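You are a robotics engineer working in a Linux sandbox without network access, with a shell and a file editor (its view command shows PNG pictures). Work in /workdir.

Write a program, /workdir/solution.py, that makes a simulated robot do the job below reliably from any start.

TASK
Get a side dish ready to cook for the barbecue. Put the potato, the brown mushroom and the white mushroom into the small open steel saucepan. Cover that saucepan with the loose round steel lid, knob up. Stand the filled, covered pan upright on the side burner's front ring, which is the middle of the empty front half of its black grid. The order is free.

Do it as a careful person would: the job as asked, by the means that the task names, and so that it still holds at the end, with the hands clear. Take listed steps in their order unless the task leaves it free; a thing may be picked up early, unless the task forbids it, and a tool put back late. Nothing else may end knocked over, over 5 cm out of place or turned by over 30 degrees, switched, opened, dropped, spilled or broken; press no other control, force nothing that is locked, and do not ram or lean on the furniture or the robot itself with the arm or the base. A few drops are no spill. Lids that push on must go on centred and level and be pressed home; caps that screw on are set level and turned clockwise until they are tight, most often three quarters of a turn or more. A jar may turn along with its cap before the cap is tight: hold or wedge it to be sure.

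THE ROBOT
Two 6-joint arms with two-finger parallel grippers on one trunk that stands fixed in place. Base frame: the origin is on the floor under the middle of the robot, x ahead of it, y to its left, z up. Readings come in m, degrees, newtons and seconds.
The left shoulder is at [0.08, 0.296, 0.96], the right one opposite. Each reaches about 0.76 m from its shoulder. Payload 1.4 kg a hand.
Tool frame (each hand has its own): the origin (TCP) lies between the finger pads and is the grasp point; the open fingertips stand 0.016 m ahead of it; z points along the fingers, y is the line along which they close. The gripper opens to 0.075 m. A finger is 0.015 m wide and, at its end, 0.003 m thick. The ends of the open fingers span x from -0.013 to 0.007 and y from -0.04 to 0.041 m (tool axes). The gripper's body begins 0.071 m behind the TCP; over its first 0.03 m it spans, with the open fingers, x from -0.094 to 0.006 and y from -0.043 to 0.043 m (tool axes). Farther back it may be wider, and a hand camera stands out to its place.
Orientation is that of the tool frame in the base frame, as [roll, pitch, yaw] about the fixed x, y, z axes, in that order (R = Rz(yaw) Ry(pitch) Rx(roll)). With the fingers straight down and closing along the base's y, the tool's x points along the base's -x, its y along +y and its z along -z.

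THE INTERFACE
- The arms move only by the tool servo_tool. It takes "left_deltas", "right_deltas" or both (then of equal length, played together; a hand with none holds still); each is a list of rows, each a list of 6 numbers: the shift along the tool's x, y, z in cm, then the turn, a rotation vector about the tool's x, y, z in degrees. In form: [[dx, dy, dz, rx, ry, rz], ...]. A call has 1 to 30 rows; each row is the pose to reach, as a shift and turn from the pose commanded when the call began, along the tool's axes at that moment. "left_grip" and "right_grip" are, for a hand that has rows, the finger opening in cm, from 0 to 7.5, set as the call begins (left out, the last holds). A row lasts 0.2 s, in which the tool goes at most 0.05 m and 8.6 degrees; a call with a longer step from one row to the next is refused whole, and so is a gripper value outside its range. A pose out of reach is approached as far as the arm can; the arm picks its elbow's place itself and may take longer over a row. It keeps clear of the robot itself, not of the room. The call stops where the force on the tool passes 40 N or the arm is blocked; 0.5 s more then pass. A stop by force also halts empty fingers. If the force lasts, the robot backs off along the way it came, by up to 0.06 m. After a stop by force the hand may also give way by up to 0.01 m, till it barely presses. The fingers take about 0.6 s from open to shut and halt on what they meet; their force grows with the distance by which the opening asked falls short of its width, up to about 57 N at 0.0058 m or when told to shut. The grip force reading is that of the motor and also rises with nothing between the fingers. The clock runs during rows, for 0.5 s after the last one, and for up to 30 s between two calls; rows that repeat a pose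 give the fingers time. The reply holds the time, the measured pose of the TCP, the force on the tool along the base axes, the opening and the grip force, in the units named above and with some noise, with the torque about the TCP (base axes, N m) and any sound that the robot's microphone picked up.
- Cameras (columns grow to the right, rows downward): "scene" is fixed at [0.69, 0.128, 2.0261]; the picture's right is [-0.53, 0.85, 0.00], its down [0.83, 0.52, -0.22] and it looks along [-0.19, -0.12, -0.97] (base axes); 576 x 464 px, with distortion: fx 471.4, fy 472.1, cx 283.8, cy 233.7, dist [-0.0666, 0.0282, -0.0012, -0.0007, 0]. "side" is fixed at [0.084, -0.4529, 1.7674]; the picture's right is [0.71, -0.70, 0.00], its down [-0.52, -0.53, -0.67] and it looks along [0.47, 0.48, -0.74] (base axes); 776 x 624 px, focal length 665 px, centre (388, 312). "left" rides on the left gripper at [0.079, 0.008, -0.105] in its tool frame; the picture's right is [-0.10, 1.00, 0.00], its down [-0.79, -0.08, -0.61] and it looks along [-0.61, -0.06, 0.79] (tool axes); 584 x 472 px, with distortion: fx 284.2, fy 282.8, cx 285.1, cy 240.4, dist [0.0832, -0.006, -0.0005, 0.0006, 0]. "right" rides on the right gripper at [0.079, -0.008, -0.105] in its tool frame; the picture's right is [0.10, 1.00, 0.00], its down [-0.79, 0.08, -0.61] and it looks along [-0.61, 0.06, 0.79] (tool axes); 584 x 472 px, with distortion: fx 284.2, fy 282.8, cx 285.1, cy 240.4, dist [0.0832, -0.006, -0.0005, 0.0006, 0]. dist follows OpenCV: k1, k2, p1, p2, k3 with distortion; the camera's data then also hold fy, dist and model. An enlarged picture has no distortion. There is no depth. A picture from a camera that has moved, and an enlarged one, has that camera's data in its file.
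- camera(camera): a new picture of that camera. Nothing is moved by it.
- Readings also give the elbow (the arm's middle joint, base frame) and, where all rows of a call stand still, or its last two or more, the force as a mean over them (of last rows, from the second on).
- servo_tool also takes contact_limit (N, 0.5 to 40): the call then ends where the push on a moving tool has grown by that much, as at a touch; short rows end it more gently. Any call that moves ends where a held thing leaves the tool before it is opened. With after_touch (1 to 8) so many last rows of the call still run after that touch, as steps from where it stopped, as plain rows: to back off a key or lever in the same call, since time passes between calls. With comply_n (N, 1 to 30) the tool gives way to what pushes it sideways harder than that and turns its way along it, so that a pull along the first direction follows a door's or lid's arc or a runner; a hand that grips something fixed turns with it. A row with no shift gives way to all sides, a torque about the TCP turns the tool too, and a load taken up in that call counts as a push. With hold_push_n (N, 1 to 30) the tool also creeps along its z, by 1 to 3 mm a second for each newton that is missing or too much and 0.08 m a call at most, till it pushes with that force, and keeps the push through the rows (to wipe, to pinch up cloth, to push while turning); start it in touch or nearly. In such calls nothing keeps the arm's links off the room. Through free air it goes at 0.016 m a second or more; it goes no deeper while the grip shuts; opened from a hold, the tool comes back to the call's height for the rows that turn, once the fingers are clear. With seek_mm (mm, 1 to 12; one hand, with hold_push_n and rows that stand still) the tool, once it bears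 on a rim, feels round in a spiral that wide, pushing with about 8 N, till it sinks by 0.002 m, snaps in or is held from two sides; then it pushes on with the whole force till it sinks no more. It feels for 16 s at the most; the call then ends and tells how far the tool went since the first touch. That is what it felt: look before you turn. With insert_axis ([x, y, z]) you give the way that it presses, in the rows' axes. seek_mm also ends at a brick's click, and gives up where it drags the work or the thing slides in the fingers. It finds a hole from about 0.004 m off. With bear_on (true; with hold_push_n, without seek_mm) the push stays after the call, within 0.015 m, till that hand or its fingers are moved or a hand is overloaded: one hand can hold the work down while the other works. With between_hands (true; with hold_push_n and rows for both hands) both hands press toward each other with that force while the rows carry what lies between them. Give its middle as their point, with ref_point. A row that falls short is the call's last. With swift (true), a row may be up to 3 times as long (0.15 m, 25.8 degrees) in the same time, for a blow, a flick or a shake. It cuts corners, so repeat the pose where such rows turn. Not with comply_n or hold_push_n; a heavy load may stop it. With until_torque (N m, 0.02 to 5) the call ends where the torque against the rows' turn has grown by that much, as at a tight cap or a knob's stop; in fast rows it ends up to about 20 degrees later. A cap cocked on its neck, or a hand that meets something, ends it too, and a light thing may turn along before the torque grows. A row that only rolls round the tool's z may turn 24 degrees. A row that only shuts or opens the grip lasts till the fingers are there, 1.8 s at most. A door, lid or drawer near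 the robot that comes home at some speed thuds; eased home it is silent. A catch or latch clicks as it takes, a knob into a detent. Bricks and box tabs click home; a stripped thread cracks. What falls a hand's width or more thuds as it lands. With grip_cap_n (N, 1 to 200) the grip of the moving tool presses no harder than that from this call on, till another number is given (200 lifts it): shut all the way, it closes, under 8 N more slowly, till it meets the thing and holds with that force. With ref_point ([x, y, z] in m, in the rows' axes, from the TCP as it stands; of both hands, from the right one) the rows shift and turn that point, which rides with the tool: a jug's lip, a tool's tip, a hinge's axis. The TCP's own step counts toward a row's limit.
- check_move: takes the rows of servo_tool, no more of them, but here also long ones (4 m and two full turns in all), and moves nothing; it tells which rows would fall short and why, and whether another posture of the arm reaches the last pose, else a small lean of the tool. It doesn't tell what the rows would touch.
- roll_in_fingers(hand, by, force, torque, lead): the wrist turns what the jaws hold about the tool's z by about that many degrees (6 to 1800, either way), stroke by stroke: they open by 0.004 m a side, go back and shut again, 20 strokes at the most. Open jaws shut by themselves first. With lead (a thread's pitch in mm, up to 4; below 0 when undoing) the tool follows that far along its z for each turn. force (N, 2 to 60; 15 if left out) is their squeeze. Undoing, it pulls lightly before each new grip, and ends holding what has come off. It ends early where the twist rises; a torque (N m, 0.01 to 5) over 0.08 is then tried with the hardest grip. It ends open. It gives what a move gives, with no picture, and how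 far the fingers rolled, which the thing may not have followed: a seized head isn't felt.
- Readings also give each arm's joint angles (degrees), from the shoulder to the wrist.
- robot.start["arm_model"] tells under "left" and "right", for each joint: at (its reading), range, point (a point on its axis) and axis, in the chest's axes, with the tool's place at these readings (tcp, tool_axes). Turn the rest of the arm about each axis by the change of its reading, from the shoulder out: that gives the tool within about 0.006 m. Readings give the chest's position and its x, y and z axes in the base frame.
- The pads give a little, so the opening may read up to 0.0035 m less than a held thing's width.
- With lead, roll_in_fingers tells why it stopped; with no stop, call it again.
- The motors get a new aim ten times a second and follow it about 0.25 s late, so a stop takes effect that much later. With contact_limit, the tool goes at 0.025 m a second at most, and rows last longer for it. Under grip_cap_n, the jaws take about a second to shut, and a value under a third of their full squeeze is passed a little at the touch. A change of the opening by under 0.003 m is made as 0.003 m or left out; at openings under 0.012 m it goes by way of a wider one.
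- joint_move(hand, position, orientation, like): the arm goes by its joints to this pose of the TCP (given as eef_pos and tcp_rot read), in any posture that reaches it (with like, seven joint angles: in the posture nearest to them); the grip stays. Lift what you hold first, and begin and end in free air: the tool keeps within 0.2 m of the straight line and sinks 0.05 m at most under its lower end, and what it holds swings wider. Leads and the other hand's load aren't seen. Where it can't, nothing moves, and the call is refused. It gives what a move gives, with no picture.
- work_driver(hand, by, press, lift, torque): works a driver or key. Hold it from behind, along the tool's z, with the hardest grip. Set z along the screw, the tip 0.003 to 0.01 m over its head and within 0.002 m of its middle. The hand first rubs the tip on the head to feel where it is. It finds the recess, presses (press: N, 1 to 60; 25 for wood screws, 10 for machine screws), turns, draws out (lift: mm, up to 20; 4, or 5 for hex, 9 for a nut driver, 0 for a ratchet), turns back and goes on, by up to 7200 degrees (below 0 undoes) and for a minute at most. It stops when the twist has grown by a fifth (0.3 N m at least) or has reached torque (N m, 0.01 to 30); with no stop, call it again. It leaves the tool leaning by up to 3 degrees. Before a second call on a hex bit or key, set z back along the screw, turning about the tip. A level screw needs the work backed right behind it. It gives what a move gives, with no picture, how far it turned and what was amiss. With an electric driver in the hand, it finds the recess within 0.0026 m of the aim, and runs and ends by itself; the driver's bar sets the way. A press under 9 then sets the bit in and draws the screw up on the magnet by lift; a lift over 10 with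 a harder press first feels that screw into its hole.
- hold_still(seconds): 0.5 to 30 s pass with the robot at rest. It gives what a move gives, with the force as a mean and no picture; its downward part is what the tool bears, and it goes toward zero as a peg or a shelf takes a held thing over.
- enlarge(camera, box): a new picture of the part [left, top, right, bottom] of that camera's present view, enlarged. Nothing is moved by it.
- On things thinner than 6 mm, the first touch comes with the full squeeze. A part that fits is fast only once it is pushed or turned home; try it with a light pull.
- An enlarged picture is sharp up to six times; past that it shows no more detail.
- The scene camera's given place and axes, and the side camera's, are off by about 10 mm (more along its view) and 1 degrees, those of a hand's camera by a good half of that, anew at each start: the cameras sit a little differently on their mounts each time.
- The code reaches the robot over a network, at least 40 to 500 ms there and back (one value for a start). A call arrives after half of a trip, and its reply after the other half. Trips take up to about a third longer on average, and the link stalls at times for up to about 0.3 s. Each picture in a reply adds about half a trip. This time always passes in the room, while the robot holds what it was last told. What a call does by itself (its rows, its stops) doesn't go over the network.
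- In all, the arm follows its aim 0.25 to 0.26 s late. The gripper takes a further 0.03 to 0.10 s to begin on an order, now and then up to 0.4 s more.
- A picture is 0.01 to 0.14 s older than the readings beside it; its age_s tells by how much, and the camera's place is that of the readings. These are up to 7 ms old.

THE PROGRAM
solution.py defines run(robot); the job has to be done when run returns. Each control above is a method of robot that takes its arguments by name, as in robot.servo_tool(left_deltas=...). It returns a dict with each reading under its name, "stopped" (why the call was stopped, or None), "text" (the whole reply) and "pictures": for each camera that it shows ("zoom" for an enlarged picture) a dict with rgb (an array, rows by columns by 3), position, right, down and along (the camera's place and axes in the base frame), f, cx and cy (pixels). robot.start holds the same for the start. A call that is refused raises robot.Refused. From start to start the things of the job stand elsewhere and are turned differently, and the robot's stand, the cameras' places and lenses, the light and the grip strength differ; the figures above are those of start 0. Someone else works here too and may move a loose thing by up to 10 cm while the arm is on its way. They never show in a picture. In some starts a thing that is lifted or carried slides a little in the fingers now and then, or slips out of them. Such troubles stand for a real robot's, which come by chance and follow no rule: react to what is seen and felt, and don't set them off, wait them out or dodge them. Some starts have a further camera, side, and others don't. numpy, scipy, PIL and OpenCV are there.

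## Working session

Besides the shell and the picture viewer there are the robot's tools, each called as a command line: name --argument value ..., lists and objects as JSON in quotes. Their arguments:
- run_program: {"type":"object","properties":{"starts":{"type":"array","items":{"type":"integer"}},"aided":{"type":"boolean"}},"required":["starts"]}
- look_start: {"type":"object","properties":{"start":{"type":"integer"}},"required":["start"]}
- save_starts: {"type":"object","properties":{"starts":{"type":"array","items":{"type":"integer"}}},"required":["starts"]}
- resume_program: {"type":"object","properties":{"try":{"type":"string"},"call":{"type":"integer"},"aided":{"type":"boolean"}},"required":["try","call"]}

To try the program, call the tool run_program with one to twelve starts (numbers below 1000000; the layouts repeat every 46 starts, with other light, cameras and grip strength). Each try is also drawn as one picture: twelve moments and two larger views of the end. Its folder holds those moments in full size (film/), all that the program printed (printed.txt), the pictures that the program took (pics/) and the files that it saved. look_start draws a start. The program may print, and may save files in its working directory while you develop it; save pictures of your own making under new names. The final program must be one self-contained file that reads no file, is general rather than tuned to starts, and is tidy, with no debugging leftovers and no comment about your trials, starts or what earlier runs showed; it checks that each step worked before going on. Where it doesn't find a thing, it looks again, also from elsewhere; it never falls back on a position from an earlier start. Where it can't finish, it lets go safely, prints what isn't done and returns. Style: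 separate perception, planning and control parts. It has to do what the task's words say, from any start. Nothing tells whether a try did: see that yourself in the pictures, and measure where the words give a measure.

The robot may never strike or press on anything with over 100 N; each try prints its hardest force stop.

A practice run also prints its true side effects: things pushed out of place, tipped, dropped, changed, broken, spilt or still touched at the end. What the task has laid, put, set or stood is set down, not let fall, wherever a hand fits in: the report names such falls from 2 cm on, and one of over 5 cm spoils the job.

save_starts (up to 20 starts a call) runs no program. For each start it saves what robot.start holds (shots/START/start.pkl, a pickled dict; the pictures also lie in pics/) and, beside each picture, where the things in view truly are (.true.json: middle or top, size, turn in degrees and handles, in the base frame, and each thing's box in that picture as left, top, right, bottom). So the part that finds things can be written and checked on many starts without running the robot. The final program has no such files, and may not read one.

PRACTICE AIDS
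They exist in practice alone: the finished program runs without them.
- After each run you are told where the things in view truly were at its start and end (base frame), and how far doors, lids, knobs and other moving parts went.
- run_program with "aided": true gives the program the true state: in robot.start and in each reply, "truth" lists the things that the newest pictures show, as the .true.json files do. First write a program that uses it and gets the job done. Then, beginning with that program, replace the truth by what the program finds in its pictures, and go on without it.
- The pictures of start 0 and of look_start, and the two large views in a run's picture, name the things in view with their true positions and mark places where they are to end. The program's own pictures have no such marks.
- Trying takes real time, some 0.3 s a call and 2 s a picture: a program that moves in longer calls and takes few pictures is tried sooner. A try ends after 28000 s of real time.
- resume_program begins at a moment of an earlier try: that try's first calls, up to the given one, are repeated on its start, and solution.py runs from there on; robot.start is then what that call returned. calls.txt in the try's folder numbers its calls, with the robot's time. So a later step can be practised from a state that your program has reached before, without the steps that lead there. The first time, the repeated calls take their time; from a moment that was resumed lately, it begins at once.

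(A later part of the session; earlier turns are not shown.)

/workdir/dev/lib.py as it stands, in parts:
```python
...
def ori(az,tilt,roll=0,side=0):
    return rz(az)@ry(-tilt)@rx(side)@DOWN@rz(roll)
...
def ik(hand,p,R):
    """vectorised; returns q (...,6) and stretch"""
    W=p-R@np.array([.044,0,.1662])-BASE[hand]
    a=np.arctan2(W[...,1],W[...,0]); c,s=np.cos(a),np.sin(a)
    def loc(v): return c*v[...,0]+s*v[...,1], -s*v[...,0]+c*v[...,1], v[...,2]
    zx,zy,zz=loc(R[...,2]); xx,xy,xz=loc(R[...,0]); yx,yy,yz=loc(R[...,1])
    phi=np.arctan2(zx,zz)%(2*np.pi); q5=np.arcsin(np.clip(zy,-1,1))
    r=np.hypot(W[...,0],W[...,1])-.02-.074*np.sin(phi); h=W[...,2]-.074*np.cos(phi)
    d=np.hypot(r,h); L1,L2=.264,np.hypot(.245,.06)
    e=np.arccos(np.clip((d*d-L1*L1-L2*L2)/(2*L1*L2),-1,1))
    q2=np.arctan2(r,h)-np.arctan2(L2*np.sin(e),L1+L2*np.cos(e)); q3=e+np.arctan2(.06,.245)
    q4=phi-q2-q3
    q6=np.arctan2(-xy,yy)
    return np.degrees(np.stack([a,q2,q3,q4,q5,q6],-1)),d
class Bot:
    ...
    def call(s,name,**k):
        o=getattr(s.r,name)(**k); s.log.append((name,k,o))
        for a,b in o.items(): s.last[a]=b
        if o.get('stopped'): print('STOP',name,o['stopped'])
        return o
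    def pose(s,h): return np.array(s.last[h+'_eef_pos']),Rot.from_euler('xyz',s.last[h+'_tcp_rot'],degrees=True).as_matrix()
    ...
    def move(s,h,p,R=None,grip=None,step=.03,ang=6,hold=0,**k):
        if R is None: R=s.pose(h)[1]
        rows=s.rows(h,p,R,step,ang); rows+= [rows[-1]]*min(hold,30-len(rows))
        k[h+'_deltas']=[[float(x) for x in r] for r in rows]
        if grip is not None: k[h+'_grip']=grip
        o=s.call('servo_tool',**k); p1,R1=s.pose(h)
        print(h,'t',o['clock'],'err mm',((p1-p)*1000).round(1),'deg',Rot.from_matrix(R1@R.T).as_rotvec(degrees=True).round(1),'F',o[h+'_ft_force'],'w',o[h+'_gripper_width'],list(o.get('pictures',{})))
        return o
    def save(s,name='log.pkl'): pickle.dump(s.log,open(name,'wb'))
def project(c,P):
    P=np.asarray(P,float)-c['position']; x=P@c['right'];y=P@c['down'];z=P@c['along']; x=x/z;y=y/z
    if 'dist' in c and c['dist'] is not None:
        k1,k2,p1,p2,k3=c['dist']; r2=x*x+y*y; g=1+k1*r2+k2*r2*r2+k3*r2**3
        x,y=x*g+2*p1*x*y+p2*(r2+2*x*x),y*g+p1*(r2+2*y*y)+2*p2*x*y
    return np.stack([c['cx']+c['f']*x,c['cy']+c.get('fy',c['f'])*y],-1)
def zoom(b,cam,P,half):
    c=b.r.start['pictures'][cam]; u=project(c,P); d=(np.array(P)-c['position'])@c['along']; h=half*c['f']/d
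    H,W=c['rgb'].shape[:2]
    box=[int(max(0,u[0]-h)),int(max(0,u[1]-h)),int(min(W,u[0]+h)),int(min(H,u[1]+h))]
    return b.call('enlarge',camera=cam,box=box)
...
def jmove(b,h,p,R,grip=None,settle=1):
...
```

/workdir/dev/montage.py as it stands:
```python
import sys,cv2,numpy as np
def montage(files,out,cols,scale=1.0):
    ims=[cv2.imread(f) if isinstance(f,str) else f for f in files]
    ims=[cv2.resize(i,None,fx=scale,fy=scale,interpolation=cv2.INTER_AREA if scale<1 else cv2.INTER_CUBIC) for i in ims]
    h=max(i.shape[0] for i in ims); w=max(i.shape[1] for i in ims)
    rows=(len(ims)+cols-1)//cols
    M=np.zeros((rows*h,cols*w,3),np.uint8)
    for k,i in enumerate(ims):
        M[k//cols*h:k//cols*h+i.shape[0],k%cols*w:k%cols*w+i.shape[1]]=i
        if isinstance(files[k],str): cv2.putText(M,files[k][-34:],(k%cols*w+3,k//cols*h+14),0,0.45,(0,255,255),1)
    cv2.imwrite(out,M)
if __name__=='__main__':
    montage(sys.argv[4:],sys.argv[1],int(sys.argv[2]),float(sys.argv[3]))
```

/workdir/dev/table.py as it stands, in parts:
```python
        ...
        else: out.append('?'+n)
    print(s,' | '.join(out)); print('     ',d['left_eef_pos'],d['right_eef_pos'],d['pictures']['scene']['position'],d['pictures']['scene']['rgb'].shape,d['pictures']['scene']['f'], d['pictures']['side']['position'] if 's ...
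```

run_program --starts '[10]' --aided true

```text
start 10: the program crashed; ended at 6 s after 4 calls; force stops 0; side effects: none; picture: runs/004_start10/film.png
truly, at the start (base frame, m): mushroom middle [0.524, 0.082, 0.942], turned -45.0 degrees; small saucepan middle [0.477, -0.049, 0.986], turned -167.0 degrees; mushroom middle [0.602, 0.1, 0.942], turned -45.0 degrees; potato middle [0.592, -0.169, 0.946], turned -45.0 degrees; small saucepan lid middle [0.707, -0.358, 0.939], turned 149.0 degrees; front ring top [0.563, 0.333, 0.948], turned -77.0 degrees; side burner igniter button middle [0.39, 0.318, 0.828], slid to -0.0 (shut 0.0, open 0.005); rear ring knob middle [0.39, 0.254, 0.766], turned to 0.0 degrees (shut 0.0, open 180.0); front ring knob middle [0.362, 0.375, 0.761], turned to 0.0 degrees (shut 0.0, open 180.0); side burner drip tray middle [0.568, 0.344, 0.65], slid to 0.0 (shut 0.0, open 0.36); pan support middle [0.732, 0.382, 0.911], turned -77.0 degrees
truly, at the end (base frame, m): mushroom middle [0.524, 0.082, 0.942], turned -45.0 degrees; small saucepan middle [0.477, -0.049, 0.986], turned -167.0 degrees; mushroom middle [0.602, 0.1, 0.942], turned -45.0 degrees; potato middle [0.592, -0.169, 0.946], turned -45.0 degrees; small saucepan lid middle [0.707, -0.358, 0.939], turned 149.0 degrees; front ring top [0.563, 0.333, 0.948], turned -77.0 degrees; side burner igniter button middle [0.39, 0.318, 0.828], slid to -0.0 (shut 0.0, open 0.005); front ring knob middle [0.362, 0.375, 0.761], turned to 0.0 degrees (shut 0.0, open 180.0); rear ring knob middle [0.39, 0.254, 0.766], turned to 0.0 degrees (shut 0.0, open 180.0)
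truly, parts that move: side burner igniter button slides from 0 (shut) to 5 (open) mm: -0 at the start, -0 to -0 on the way, -0 at the end; rear ring knob turns from 0 (shut) to 180 (open) degrees: 0 at the start, 0 to 0 on the way, 0 at the end; front ring knob turns from 0 (shut) to 180 (open) degrees: 0 at the start, 0 to 0 on the way, 0 at the end; side burner drip tray slides from 0 (shut) to 360 (open) mm: 0 at the start, 0 to 0 on the way, 0 at the end
left t 1.4 err mm [ 0.4  1.2 -3.9] deg [ 0.   0.6 -0. ] F [-2.6, -1.0, -3.9] w 0.075 []
right t 2.8 err mm [ 0.5 -0.6 -3.5] deg [0. 1. 0.] F [-2.0, 0.4, -3.4] w 0.075 []
left J t 4.8 q [33. -9. 76. 78. -1. -2.] err mm [ 1.8 -1.8 -0.7] deg [-2.  -1.1  3.2] F [2.2, 1.5, 1.6] []
left t 5.5 err mm [-0.3 -0.6  0.5] deg [-0.4 -0.3  0.4] F [0.7, 0.9, -0.9] w 0.075 []
Traceback (most recent call last):
  File "solution.py", line 12, in run
    jmove(b,'right',P,R,settle=2)
    ~~~~~^^^^^^^^^^^^^^^^^^^^^^^^
  File "/workdir/dev/lib.py", line 71, in jmove
    assert d<.512 and abs(q1[3])<87 and abs(q1[5])<118,(q1,d)
           ^^^^^^^^^^^^^^^^^^^^^^^^^^^^^^^^^^^^^^^^^^^
AssertionError: (array([ 6.6216, 42.0206, 13.7608, 89.3986, -3.7923, -5.4321]), np.float64(0.5547562857308145))
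```

```bash
cd /workdir; sed -i 's/q6=np.arctan2(-xy,yy)/q6=np.arctan2(xy,yy)/' dev/lib.py
cat > solution.py <<'E'
import sys,os
sys.path.insert(0,'/workdir/dev')
from lib import *
def run(robot):
    b=Bot(robot)
    try:
        for h in ['left','right']:
            p,R=b.pose(h); b.move(h,p+[-.02,0,.1])
        jmove(b,'left',[.3,.45,1.15],ori(30,35))
        jmove(b,'right',[.38,-.3,1.15],ori(0,40))
        for az,tilt,roll in [(0,90,0),(0,90,90),(0,90,-90),(-45,90,0),(-10,60,-90)]:
            P=np.array([.58,-.3,1.15]); R=ori(az,tilt,roll)
            jmove(b,'right',P,R,settle=2)
            for cam in ['side','scene']: zoom(b,cam,P+R@[0,0,-.08],.15)
        for P,R in [([.62,-.35,1.1],ori(0,55,0)),([.62,-.35,1.02],ori(-5,45,0)),([.5,-.08,1.12],ori(25,45,0)),([.55,-.2,1.2],ori(0,65,0))]:
            jmove(b,'right',np.array(P),R)
            b.call('camera',camera='right')
    finally: b.save()
E
```

```text
(no output)
```

run_program --starts '[10]' --aided true

```text
start 10: the program ran to its end; ended at 49 s after 43 calls; force stops 0; side effects: none; picture: runs/005_start10/film.png
truly, at the start (base frame, m): mushroom middle [0.524, 0.082, 0.942], turned -45.0 degrees; small saucepan middle [0.477, -0.049, 0.986], turned -167.0 degrees; mushroom middle [0.602, 0.1, 0.942], turned -45.0 degrees; potato middle [0.592, -0.169, 0.946], turned -45.0 degrees; small saucepan lid middle [0.707, -0.358, 0.939], turned 149.0 degrees; front ring top [0.563, 0.333, 0.948], turned -77.0 degrees; side burner igniter button middle [0.39, 0.318, 0.828], slid to -0.0 (shut 0.0, open 0.005); rear ring knob middle [0.39, 0.254, 0.766], turned to 0.0 degrees (shut 0.0, open 180.0); front ring knob middle [0.362, 0.375, 0.761], turned to 0.0 degrees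 (shut 0.0, open 180.0); side burner drip tray middle [0.568, 0.344, 0.65], slid to 0.0 (shut 0.0, open 0.36); pan support middle [0.732, 0.382, 0.911], turned -77.0 degrees
truly, at the end (base frame, m): mushroom middle [0.524, 0.082, 0.942], turned -45.0 degrees; small saucepan middle [0.477, -0.049, 0.986], turned -167.0 degrees; mushroom middle [0.602, 0.1, 0.942], turned -45.0 degrees; potato middle [0.592, -0.169, 0.946], turned -45.0 degrees; small saucepan lid middle [0.707, -0.358, 0.939], turned 149.0 degrees; front ring top [0.563, 0.333, 0.948], turned -77.0 degrees; side burner igniter button middle [0.39, 0.318, 0.828], slid to -0.0 (shut 0.0, open 0.005); front ring knob middle [0.362, 0.375, 0.761], turned to 0.0 degrees (shut 0.0, open 180.0); rear ring knob middle [0.39, 0.254, 0.766], turned to 0.0 degrees (shut 0.0, open 180.0)
truly, parts that move: side burner igniter button slides from 0 (shut) to 5 (open) mm: -0 at the start, -0 to -0 on the way, -0 at the end; rear ring knob turns from 0 (shut) to 180 (open) degrees: 0 at the start, 0 to 0 on the way, 0 at the end; front ring knob turns from 0 (shut) to 180 (open) degrees: 0 at the start, 0 to 0 on the way, 0 at the end; side burner drip tray slides from 0 (shut) to 360 (open) mm: 0 at the start, 0 to 0 on the way, 0 at the end
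.1 -0.1  0.2] F [1.6, 0.8, 1.6] w 0.075 []
right J t 7.6 q [ 0. -7. 77. 70.  0.  0.] err mm [-4.5  0.5  0.2] deg [ 0.2  0.1 -0. ] F [-1.4, 0.4, -2.7] []
right t 8.4 err mm [-2.4  0.5  2.6] deg [ 0.1 -0.4  0.1] F [-2.9, 0.1, -2.8] w 0.075 []
right J t 11.0 q [  0.   2. 109. -21.   0.   0.] err mm [ 1.7 -1.3  9.4] deg [-0.3 -1.   0.1] F [0.9, 0.5, 3.2] []
right t 11.8 err mm [-0.1 -0.1 -1. ] deg [-0.3 -0.1  0.2] F [0.5, 0.7, 1.2] w 0.075 []
right t 12.6 err mm [ 0.   0.1 -1.2] deg [-0.3 -0.1 -0.2] F [-1.3, -0.7, 0.2] w 0.075 []
right J t 16.0 q [ -7.   5. 116. -31.   7.  90.] err mm [1.6 1.3 0.5] deg [ 0.1  0.2 -0.1] F [2.1, 0.7, 1.8] []
right t 16.8 err mm [ 0.8 -0.4 -2. ] deg [ 0.1  0.5 -0.1] F [1.8, 0.5, 2.4] w 0.075 []
right t 17.5 err mm [ 0.6 -0.4 -1.3] deg [ 0.3  0.2 -0.1] F [1.6, -0.6, 0.5] w 0.075 []
right J t 23.6 q [  7.   5. 116. -31.  -7. -90.] err mm [-0.3 -1.1 -1.9] deg [ 0.5 -0.3  0.4] F [-2.0, 0.5, -2.9] []
right t 24.4 err mm [-0.5  0.4 -2.1] deg [-0.1  0.2  0.1] F [-3.0, -1.5, -2.0] w 0.075 []
right t 25.2 err mm [-0.5  0.1 -0.8] deg [-0.1  0.1 -0.3] F [-3.7, -1.1, -0.9] w 0.075 []
right J t 29.0 q [ 16.  16.  92. -18. -61.   0.] err mm [-1.7 -1.   4.6] deg [-0.4 -0.4  0.4] F [-4.8, -1.5, -3.2] []
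right t 29.8 err mm [0.  0.3 1.1] deg [ 0.2 -0.2 -0.1] F [-6.4, -2.7, -3.3] w 0.075 []
right t 30.5 err mm [ 0.3 -0.2  0.6] deg [ 0.1 -0.  -0.1] F [-4.2, -1.2, 0.0] w 0.075 []
right J t 34.8 q [ 10.  14.  77.  31. -17. -80.] err mm [  3.6   3.  -11.6] deg [-0.2  1.  -0.6] F [0.2, 1.0, -2.2] []
right t 35.5 err mm [ 0.4 -0.7  0.9] deg [0.1 0.3 0.4] F [-0.5, -0.8, -2.6] w 0.075 []
right t 36.3 err mm [ 0.6 -0.5  2.4] deg [ 0.2 -0.1  0.4] F [4.3, 0.4, 1.3] w 0.075 []
right J t 39.9 q [-6. 31. 53. 42.  5. -4.] err mm [-3.6 -0.1  9.7] deg [-0.8 -1.1 -0.4] F [-11.8, 2.2, -6.7] []
right t 40.6 err mm [-0.3 -0.5 -0.3] deg [ 0.1 -0.   0.1] F [-11.2, 1.7, -6.9] w 0.075 []
right J t 41.9 q [-5. 36. 57. 42.  0. -0.] err mm [ 0.8 -3.2  7.5] deg [ 0.4 -0.5  0.2] F [-2.1, 0.0, -0.9] []
right t 42.7 err mm [-0.7  2.2 -5.6] deg [-0.1  0.7 -0. ] F [7.7, -1.8, 5.1] w 0.075 []
right J t 45.4 q [27. 25. 50. 60. -1.  1.] err mm [ 3.8  2.8 -9.6] deg [-0.   0.5 -0.2] F [5.6, 2.4, 2.6] []
right t 46.2 err mm [-1.   0.  -0.8] deg [-0.1  0.5 -0.2] F [0.9, 0.4, -1.4] w 0.075 []
right J t 47.9 q [ 16.  15.  59.  42. -14.   7.] err mm [0.6 2.8 1.6] deg [-0.3  0.3  0.6] F [0.0, 1.2, 0.3] []
right t 48.6 err mm [-0.1 -0.8  0.5] deg [ 0.1 -0.3 -0. ] F [8.3, 2.0, 7.5] w 0.075 []
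```

```bash
cd /workdir; ls runs/005_start10/pics/*.png | xargs -n1 basename | tr '\n' ' '; F=($(ls runs/005_start10/pics/*zoom.png)); python3 dev/montage.py /tmp/m1.png 3 0.85 ${F[0]} ${F[3]} ${F[5]} ${F[1]} ${F[2]} ${F[8]};  python3 dev/montage.py /tmp/m2.png 2 1 $(ls runs/005_start10/pics/*right.png | tail -4)
```

```text
000_left.png 000_right.png 000_scene.png 000_side.png 012_zoom.png 013_zoom.png 018_zoom.png 019_zoom.png 024_zoom.png 025_zoom.png 030_zoom.png 031_zoom.png 036_zoom.png 037_zoom.png 041_right.png 044_right.png 048_right.png 051_right.png 
```

View /tmp/m1.png

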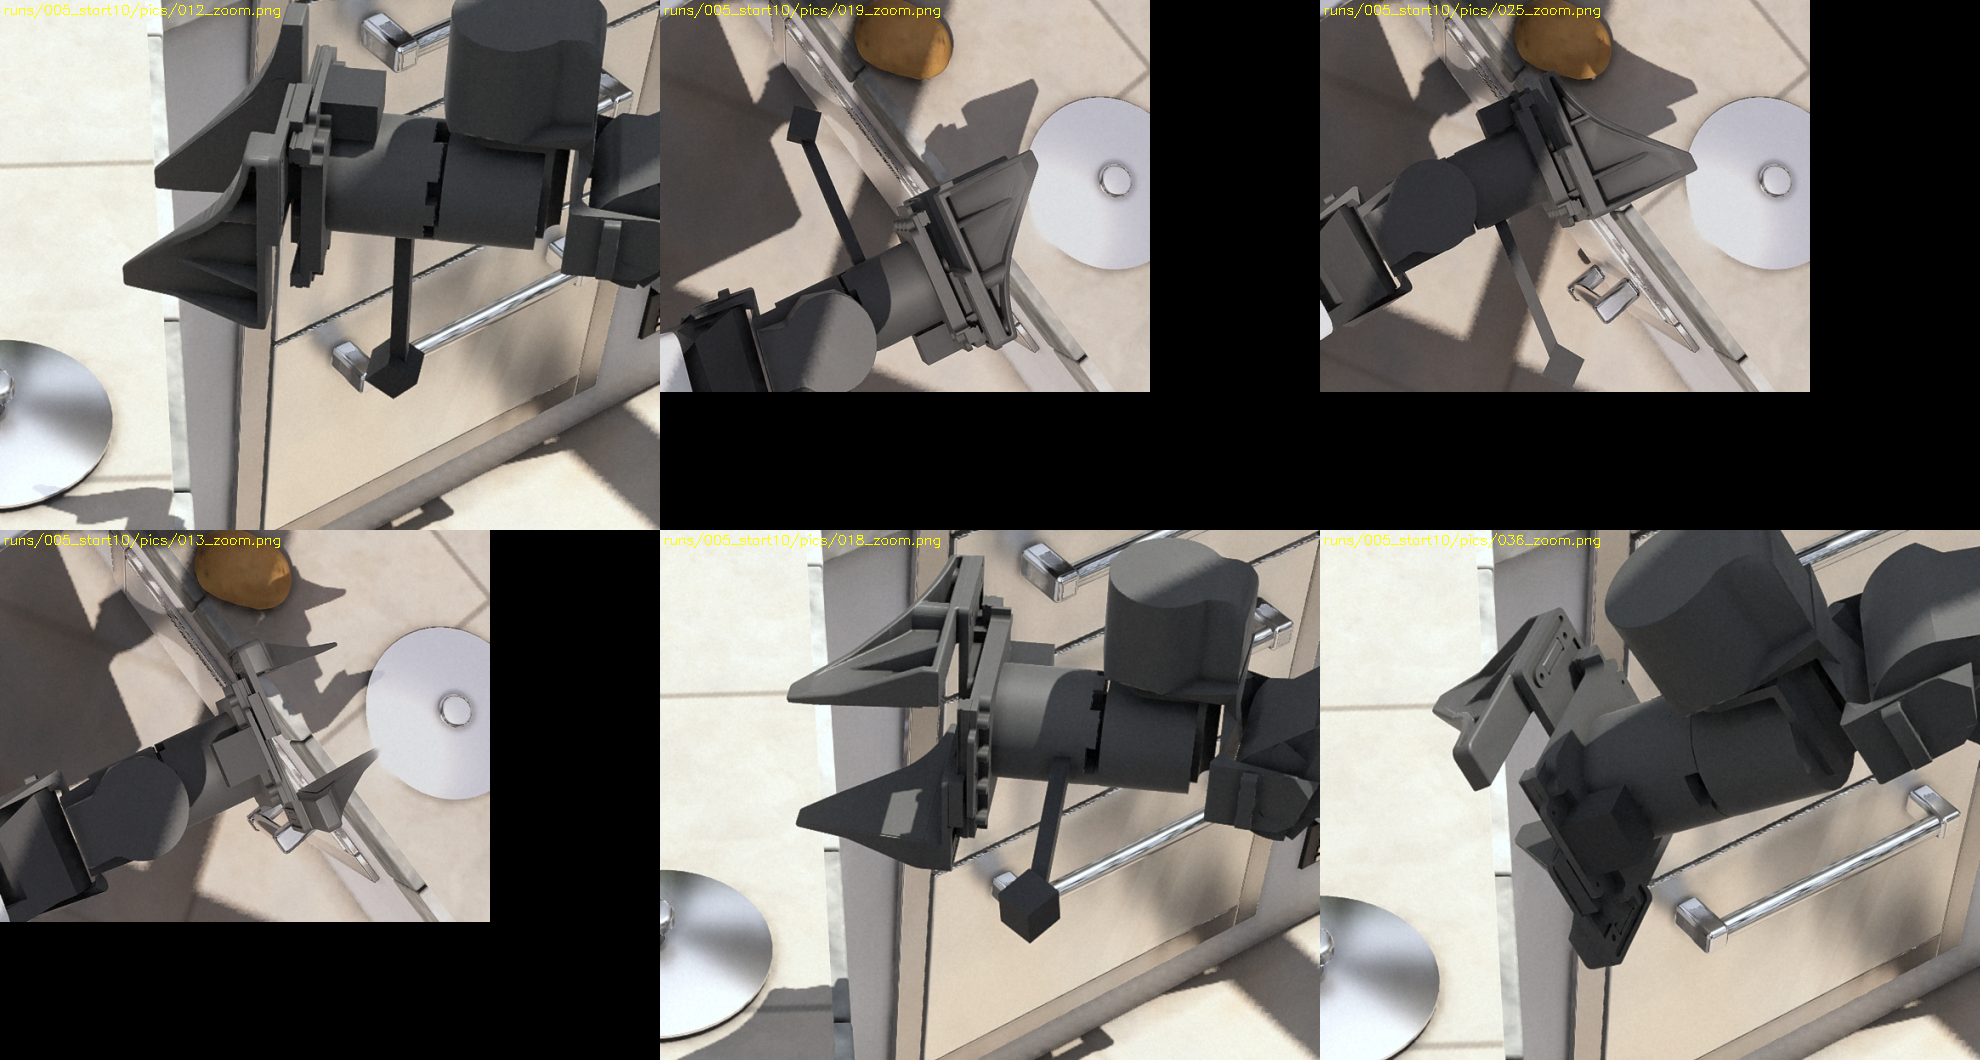

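View /tmp/m2.png

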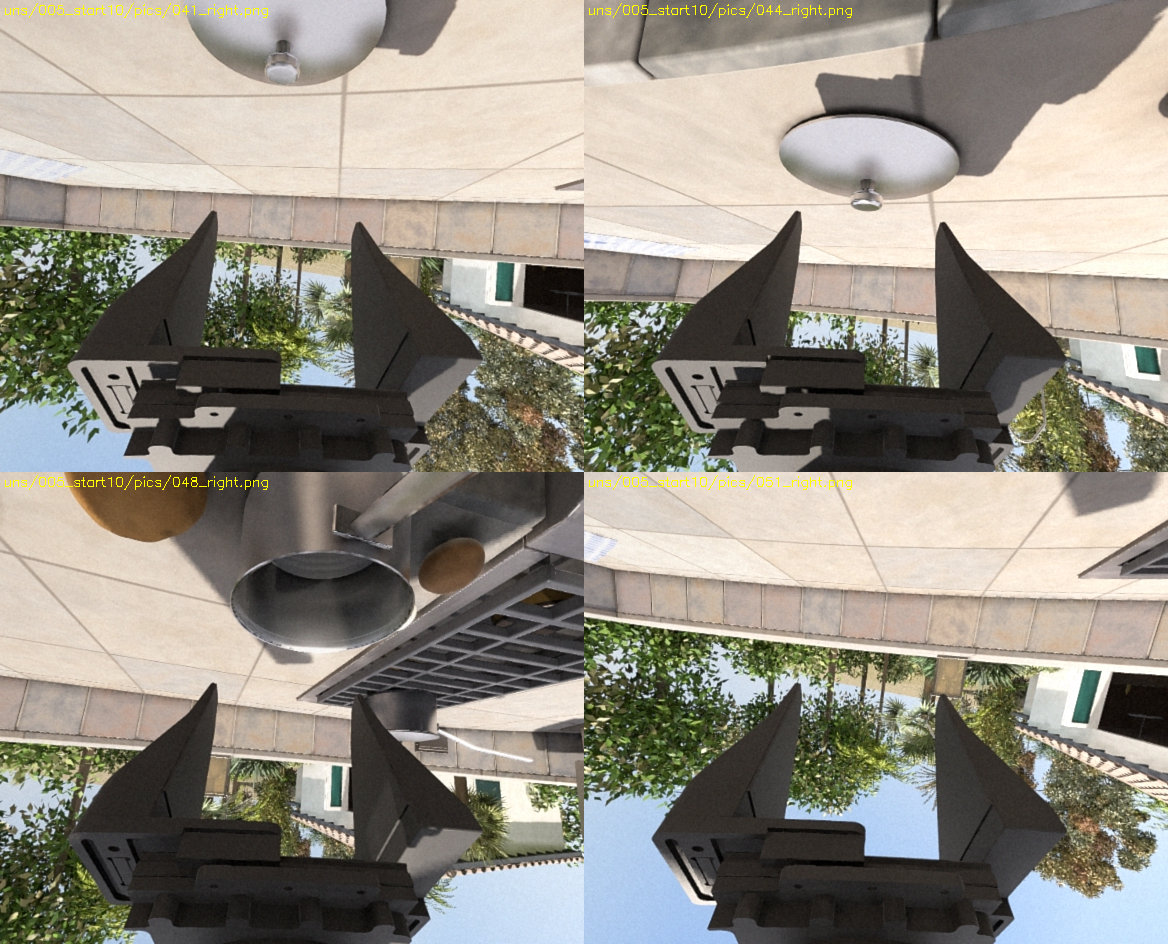

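```bash
cd /workdir; cat > dev/meas1.py <<'E'
import sys; sys.path.insert(0,'/workdir/dev')
from lib import *
from montage import montage
L=pickle.load(open('runs/005_start10/log.pkl','rb'))
Z=[];last={}
for n,k,o in L:
    last.update(o)
    if n=='enlarge': Z.append((o['pictures']['zoom'],np.array(last['right_eef_pos']),Rot.from_euler('xyz',last['right_tcp_rot'],degrees=True).as_matrix()))
def ortho(i,ax,ay,off,xr,yr,s=3):
    c,p,R=Z[i]
    X,Y=np.meshgrid(np.arange(xr[0],xr[1],1/s),np.arange(yr[0],yr[1],1/s))
    P=p+(X[...,None]*np.array(ax)+Y[...,None]*np.array(ay)+off)@R.T/1000
    u=project(c,P).astype(np.float32)
    im=cv2.remap(c['rgb'][...,::-1].copy(),u[...,0],u[...,1],cv2.INTER_CUBIC)
    im=(255*(im/255.)**.6).astype(np.uint8)
    for x in range(xr[0],xr[1],20):
        cv2.line(im,((x-xr[0])*s,0),((x-xr[0])*s,2000),(0,255,0) if x else (0,0,255),1); cv2.putText(im,str(x),((x-xr[0])*s+2,12),0,.4,(255,0,0),1)
    for y in range(yr[0],yr[1],20):
        cv2.line(im,(0,(y-yr[0])*s),(2000,(y-yr[0])*s),(0,255,0) if y else (0,0,255),1); cv2.putText(im,str(y),(2,(y-yr[0])*s-2),0,.4,(255,0,0),1)
    return im
for i in [1,3,5]: print(Z[i][2].T@(Z[i][0]['position']-Z[i][1]))
montage([ortho(3,[0,0,1],[1,0,0],[0,40,0],(-200,60),(-140,120)),ortho(1,[0,0,1],[0,1,0],[-20,0,0],(-200,60),(-120,120))],'/tmp/m1.png',2)
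E
python3 dev/meas1.py
```

```text
[-0.8475  0.0439 -0.1402]
[ 0.0531  0.8463 -0.1456]
[-0.0462 -0.8464 -0.1432]
```

View /tmp/m1.png

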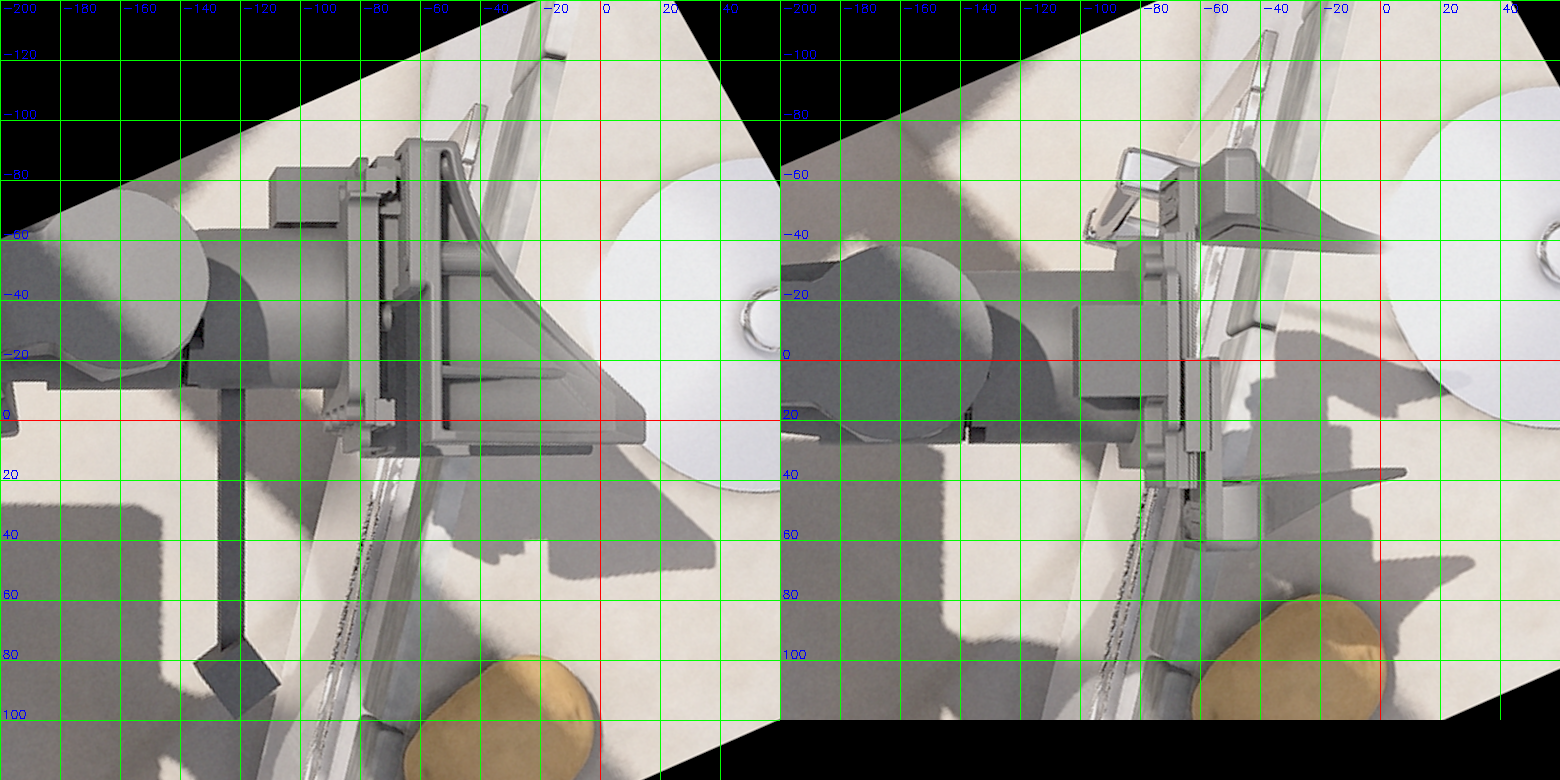

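```bash
cd /workdir; cat > solution.py <<'E'
import sys,os
sys.path.insert(0,'/workdir/dev')
from lib import *
def pan_c(t):
    y=np.radians(t['yaw']); return np.array(t['centre'][:2])-np.array([np.cos(y),np.sin(y)])*.093
def look(b,h,p,R,targets=()):
    q,d=ik(h,np.array(p),R)
    if d>.508 or abs(q[3])>84 or abs(q[5])>116: print('skip',p,q,d); return
    jmove(b,h,np.array(p),R,settle=0)
    c=b.call('camera',camera=h)['pictures'][h]
    for P,half in targets:
        u=project(c,P); d=(np.array(P)-c['position'])@c['along']; s=half*c['f']/d+18
        box=[int(max(0,u[0]-s)),int(max(0,u[1]-s*.8)),int(min(584,u[0]+s)),int(min(472,u[1]+s*.8))]
        if box[2]>box[0]+20 and box[3]>box[1]+20: b.call('enlarge',camera=h,box=box)
def run(robot):
    b=Bot(robot)
    TT=robot.start['truth']; T={t['name']:t for t in TT}
    M=[t['centre'] for t in TT if t['name']=='mushroom']
    pan=np.r_[pan_c(T['small saucepan']),.96]; lid=T['small saucepan lid']['centre']; pot=T['potato']['centre']
    try:
        for h in ['left','right']:
            p,R=b.pose(h); b.move(h,p+[-.02,0,.1])
        jmove(b,'left',[.3,.45,1.15],ori(30,35))
        jmove(b,'right',[.33,-.42,1.15],ori(-20,40))
        for cam in ['side','scene']:
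            for P,hf in [(T['small saucepan']['centre'],.19),(pan,.1),(lid,.09),(pot,.07),(np.mean(M,0),.08),(T['pan support']['centre'],.36)]: zoom(b,cam,P,hf)
        look(b,'right',[.6,-.35,.99],ori(-5,50),[(lid,.08),(lid,.02)])
        look(b,'right',[.5,-.3,1.0],ori(20,40),[(pot,.05)])
        look(b,'right',[.47,-.27,1.05],ori(50,40,0),[(pan,.1),(T['small saucepan']['centre'],.17)])
        look(b,'right',[.47,-.25,1.12],ori(30,40,0))
        look(b,'right',[.52,-.2,1.1],ori(15,40,-45))
        look(b,'right',[.55,-.2,1.1],ori(15,40,-90))
        look(b,'right',[.58,-.25,1.08],ori(15,40,-110))
        look(b,'right',[.5,-.25,1.12],ori(10,40,0))
        look(b,'right',[.55,-.25,1.1],ori(15,40,45))
        look(b,'right',[.55,-.22,1.1],ori(15,40,90))
        look(b,'right',[.5,-.3,1.1],ori(0,40,0))
        look(b,'right',[.5,-.25,1.12],ori(10,40,0))
        jmove(b,'right',[.33,-.42,1.15],ori(-20,40))
        look(b,'left',[.42,.14,1.1],ori(-30,35))
        look(b,'left',[.44,.12,1.0],ori(-30,35),[(M[0],.03),(M[1],.03),(pan,.1)])
        look(b,'left',[.44,.12,1.05],ori(-30,25))
        look(b,'left',[.44,.12,1.1],ori(-30,35,45))
        look(b,'left',[.5,.12,1.1],ori(-30,35,90))
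        look(b,'left',[.42,.14,1.1],ori(-30,35))
        look(b,'left',[.5,.1,1.1],ori(-25,40,-45))
        look(b,'left',[.5,.15,1.1],ori(-25,40,-90))
        look(b,'left',[.42,.14,1.1],ori(-30,35))
    finally: b.save()
E
```

```text
(no output)
```

run_program --starts '[10]' --aided true

```text
start 10: the program ran to its end; ended at 60 s after 70 calls; force stops 0; side effects: none; picture: runs/006_start10/film.png
truly, at the start (base frame, m): mushroom middle [0.524, 0.082, 0.942], turned -45.0 degrees; small saucepan middle [0.477, -0.049, 0.986], turned -167.0 degrees; mushroom middle [0.602, 0.1, 0.942], turned -45.0 degrees; potato middle [0.592, -0.169, 0.946], turned -45.0 degrees; small saucepan lid middle [0.707, -0.358, 0.939], turned 149.0 degrees; front ring top [0.563, 0.333, 0.948], turned -77.0 degrees; side burner igniter button middle [0.39, 0.318, 0.828], slid to -0.0 (shut 0.0, open 0.005); rear ring knob middle [0.39, 0.254, 0.766], turned to 0.0 degrees (shut 0.0, open 180.0); front ring knob middle [0.362, 0.375, 0.761], turned to 0.0 degrees (shut 0.0, open 180.0); side burner drip tray middle [0.568, 0.344, 0.65], slid to 0.0 (shut 0.0, open 0.36); pan support middle [0.732, 0.382, 0.911], turned -77.0 degrees
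truly, at the end (base frame, m): mushroom middle [0.524, 0.082, 0.942], turned -45.0 degrees; small saucepan middle [0.477, -0.049, 0.986], turned -167.0 degrees; mushroom middle [0.602, 0.1, 0.942], turned -45.0 degrees; potato middle [0.592, -0.169, 0.946], turned -45.0 degrees; small saucepan lid middle [0.707, -0.358, 0.939], turned 149.0 degrees; front ring top [0.563, 0.333, 0.948], turned -77.0 degrees; front ring knob middle [0.362, 0.375, 0.761], turned to 0.0 degrees (shut 0.0, open 180.0); pan support middle [0.732, 0.382, 0.911], turned -77.0 degrees
truly, parts that move: side burner igniter button slides from 0 (shut) to 5 (open) mm: -0 at the start, -0 to -0 on the way, -0 at the end; rear ring knob turns from 0 (shut) to 180 (open) degrees: 0 at the start, 0 to 0 on the way, 0 at the end; front ring knob turns from 0 (shut) to 180 (open) degrees: 0 at the start, 0 to 0 on the way, 0 at the end; side burner drip tray slides from 0 (shut) to 360 (open) mm: 0 at the start, 0 to 0 on the way, 0 at the end
 -0.1] []
right J t 14.5 q [ -4.  12.  93.  38.  15. -19.] err mm [  3.8   2.2 -12.6] deg [ 0.1  0.5 -0.9] F [2.1, -0.1, 0.3] []
right J t 16.3 q [ -4.  14.  77.  63.  31. -47.] err mm [-4.9  2.8  3. ] deg [-0.2 -0.1  0.6] F [-7.1, 2.7, -5.0] []
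right J t 18.0 q [  2.  13.  63.  68.  17. -22.] err mm [ 2.3 -1.4  0.6] deg [ 0.5 -0.1  0.2] F [-5.2, -1.5, -5.2] []
right J t 19.9 q [ 16.  19.  63.  58.  -1. -44.] err mm [-1.5 -1.5  6.1] deg [ 0.3 -0.2 -0.2] F [1.0, -0.1, 3.0] []
right J t 22.0 q [ 17.  19.  68.  53.  -1. -88.] err mm [ 2.   0.6 -4.5] deg [-0.3  0.7 -0.1] F [2.6, 0.9, 3.1] []
right J t 23.3 q [   9.   18.   75.   46.    4. -115.] err mm [-1.   2.1 -5.1] deg [-0.5  0.7  0. ] F [1.2, 0.4, -0.5] []
right J t 27.4 q [ 6. 18. 57. 65.  3. -3.] err mm [ 1.1 -0.7  1.8] deg [-0.  -0.7  0.6] F [-7.3, -1.5, -6.9] []
right J t 29.3 q [-0. 28. 49. 64. 10. 33.] err mm [-1.6 -2.4  4.4] deg [-0.3 -0.5 -0.1] F [-9.4, 0.2, -6.1] []
right J t 31.4 q [ 1. 20. 66. 55.  9. 80.] err mm [ 2.9  0.5 -7. ] deg [ 0.6  1.  -0.1] F [1.5, -0.7, 0.1] []
right J t 34.6 q [ 0. 15. 67. 59.  0.  0.] err mm [0.4 1.4 0.5] deg [ 0.2 -0.4 -0.3] F [7.0, 2.0, 4.3] []
right J t 35.7 q [ 6. 18. 57. 65.  3. -3.] err mm [-3.5 -3.9  3.1] deg [-0.5 -0.5 -0.3] F [-7.3, -1.2, -6.9] []
right J t 38.0 q [-25. -11.  80.  71.   3.  -4.] err mm [ 5.   1.6 -1.5] deg [0.  0.1 0.6] F [3.1, -0.5, 5.6] []
right t 38.8 err mm [ 0.5 -0.8 -1.6] deg [ 0.1  0.4 -0. ] F [3.2, 0.0, -0.3] w 0.075 []
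left J t 41.8 q [-23.   9.  71.  65.  -4.   6.] err mm [-5.3  1.1  0.2] deg [0.1 0.3 0.4] F [-5.2, 2.4, -4.3] []
left J t 43.3 q [-25.  10.  93.  42.  -3.   4.] err mm [ 3.6 -2.4  7.9] deg [-0.5 -1.1 -0.6] F [-0.1, 0.3, 3.4] []
left J t 44.7 q [-25.  22.  62.  70.  -2.   5.] err mm [-0.1 -0.2 -4.2] deg [ 0.1  0.3 -0. ] F [-7.7, 4.2, -5.4] []
left J t 46.8 q [-30.  12.  70.  64.  -0.  45.] err mm [ 1.2 -0.8 -4.8] deg [0.2 1.1 0.2] F [5.8, -3.1, 4.5] []
left J t 48.9 q [-27.  17.  68.  61.  -2.  93.] err mm [-3.5  0.4  5.6] deg [-0.1 -0.8  0.1] F [0.6, -0.5, 1.4] []
left J t 52.3 q [-23.   9.  71.  65.  -4.   6.] err mm [ 5.8 -2.  -5.7] deg [ 0.5  0.3 -0.7] F [7.0, -2.8, 5.1] []
left J t 54.5 q [-20.  23.  57.  60.  -3. -41.] err mm [-6.2  1.3  5.9] deg [-0.3  0.1 -0.3] F [-0.5, -1.0, -0.4] []
left J t 56.6 q [-10.  13.  76.  53.  -9. -79.] err mm [ 4.5 -0.1 -5.8] deg [0.2 0.2 0.6] F [5.5, -1.8, 4.1] []
left J t 60.1 q [-23.   9.  71.  65.  -4.   6.] err mm [ 0.2  0.6 -2.8] deg [-0.3  0.3  0.4] F [-3.2, 0.9, -5.2] []
```

```bash
cd /workdir; F=($(ls runs/006_start10/pics/*zoom.png)); echo ${#F[@]}; python3 dev/montage.py /tmp/m1.png 3 0.95 ${F[@]:12:8} ${F[0]}; python3 -c "
import pickle
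L=pickle.load(open('runs/006_start10/log.pkl','rb'))
for n,k,o in L:
    if n=='enlarge': z=o
print([(t['name'],t.get('box')) for t in z['truth']])
"
```

```text
20
[('mushroom', None), ('small saucepan', None), ('mushroom', None), ('potato', None), ('small saucepan lid', None), ('front ring', None), ('rear ring knob', None), ('front ring knob', None), ('pan support', None), ('side burner drip tray', None)]
```

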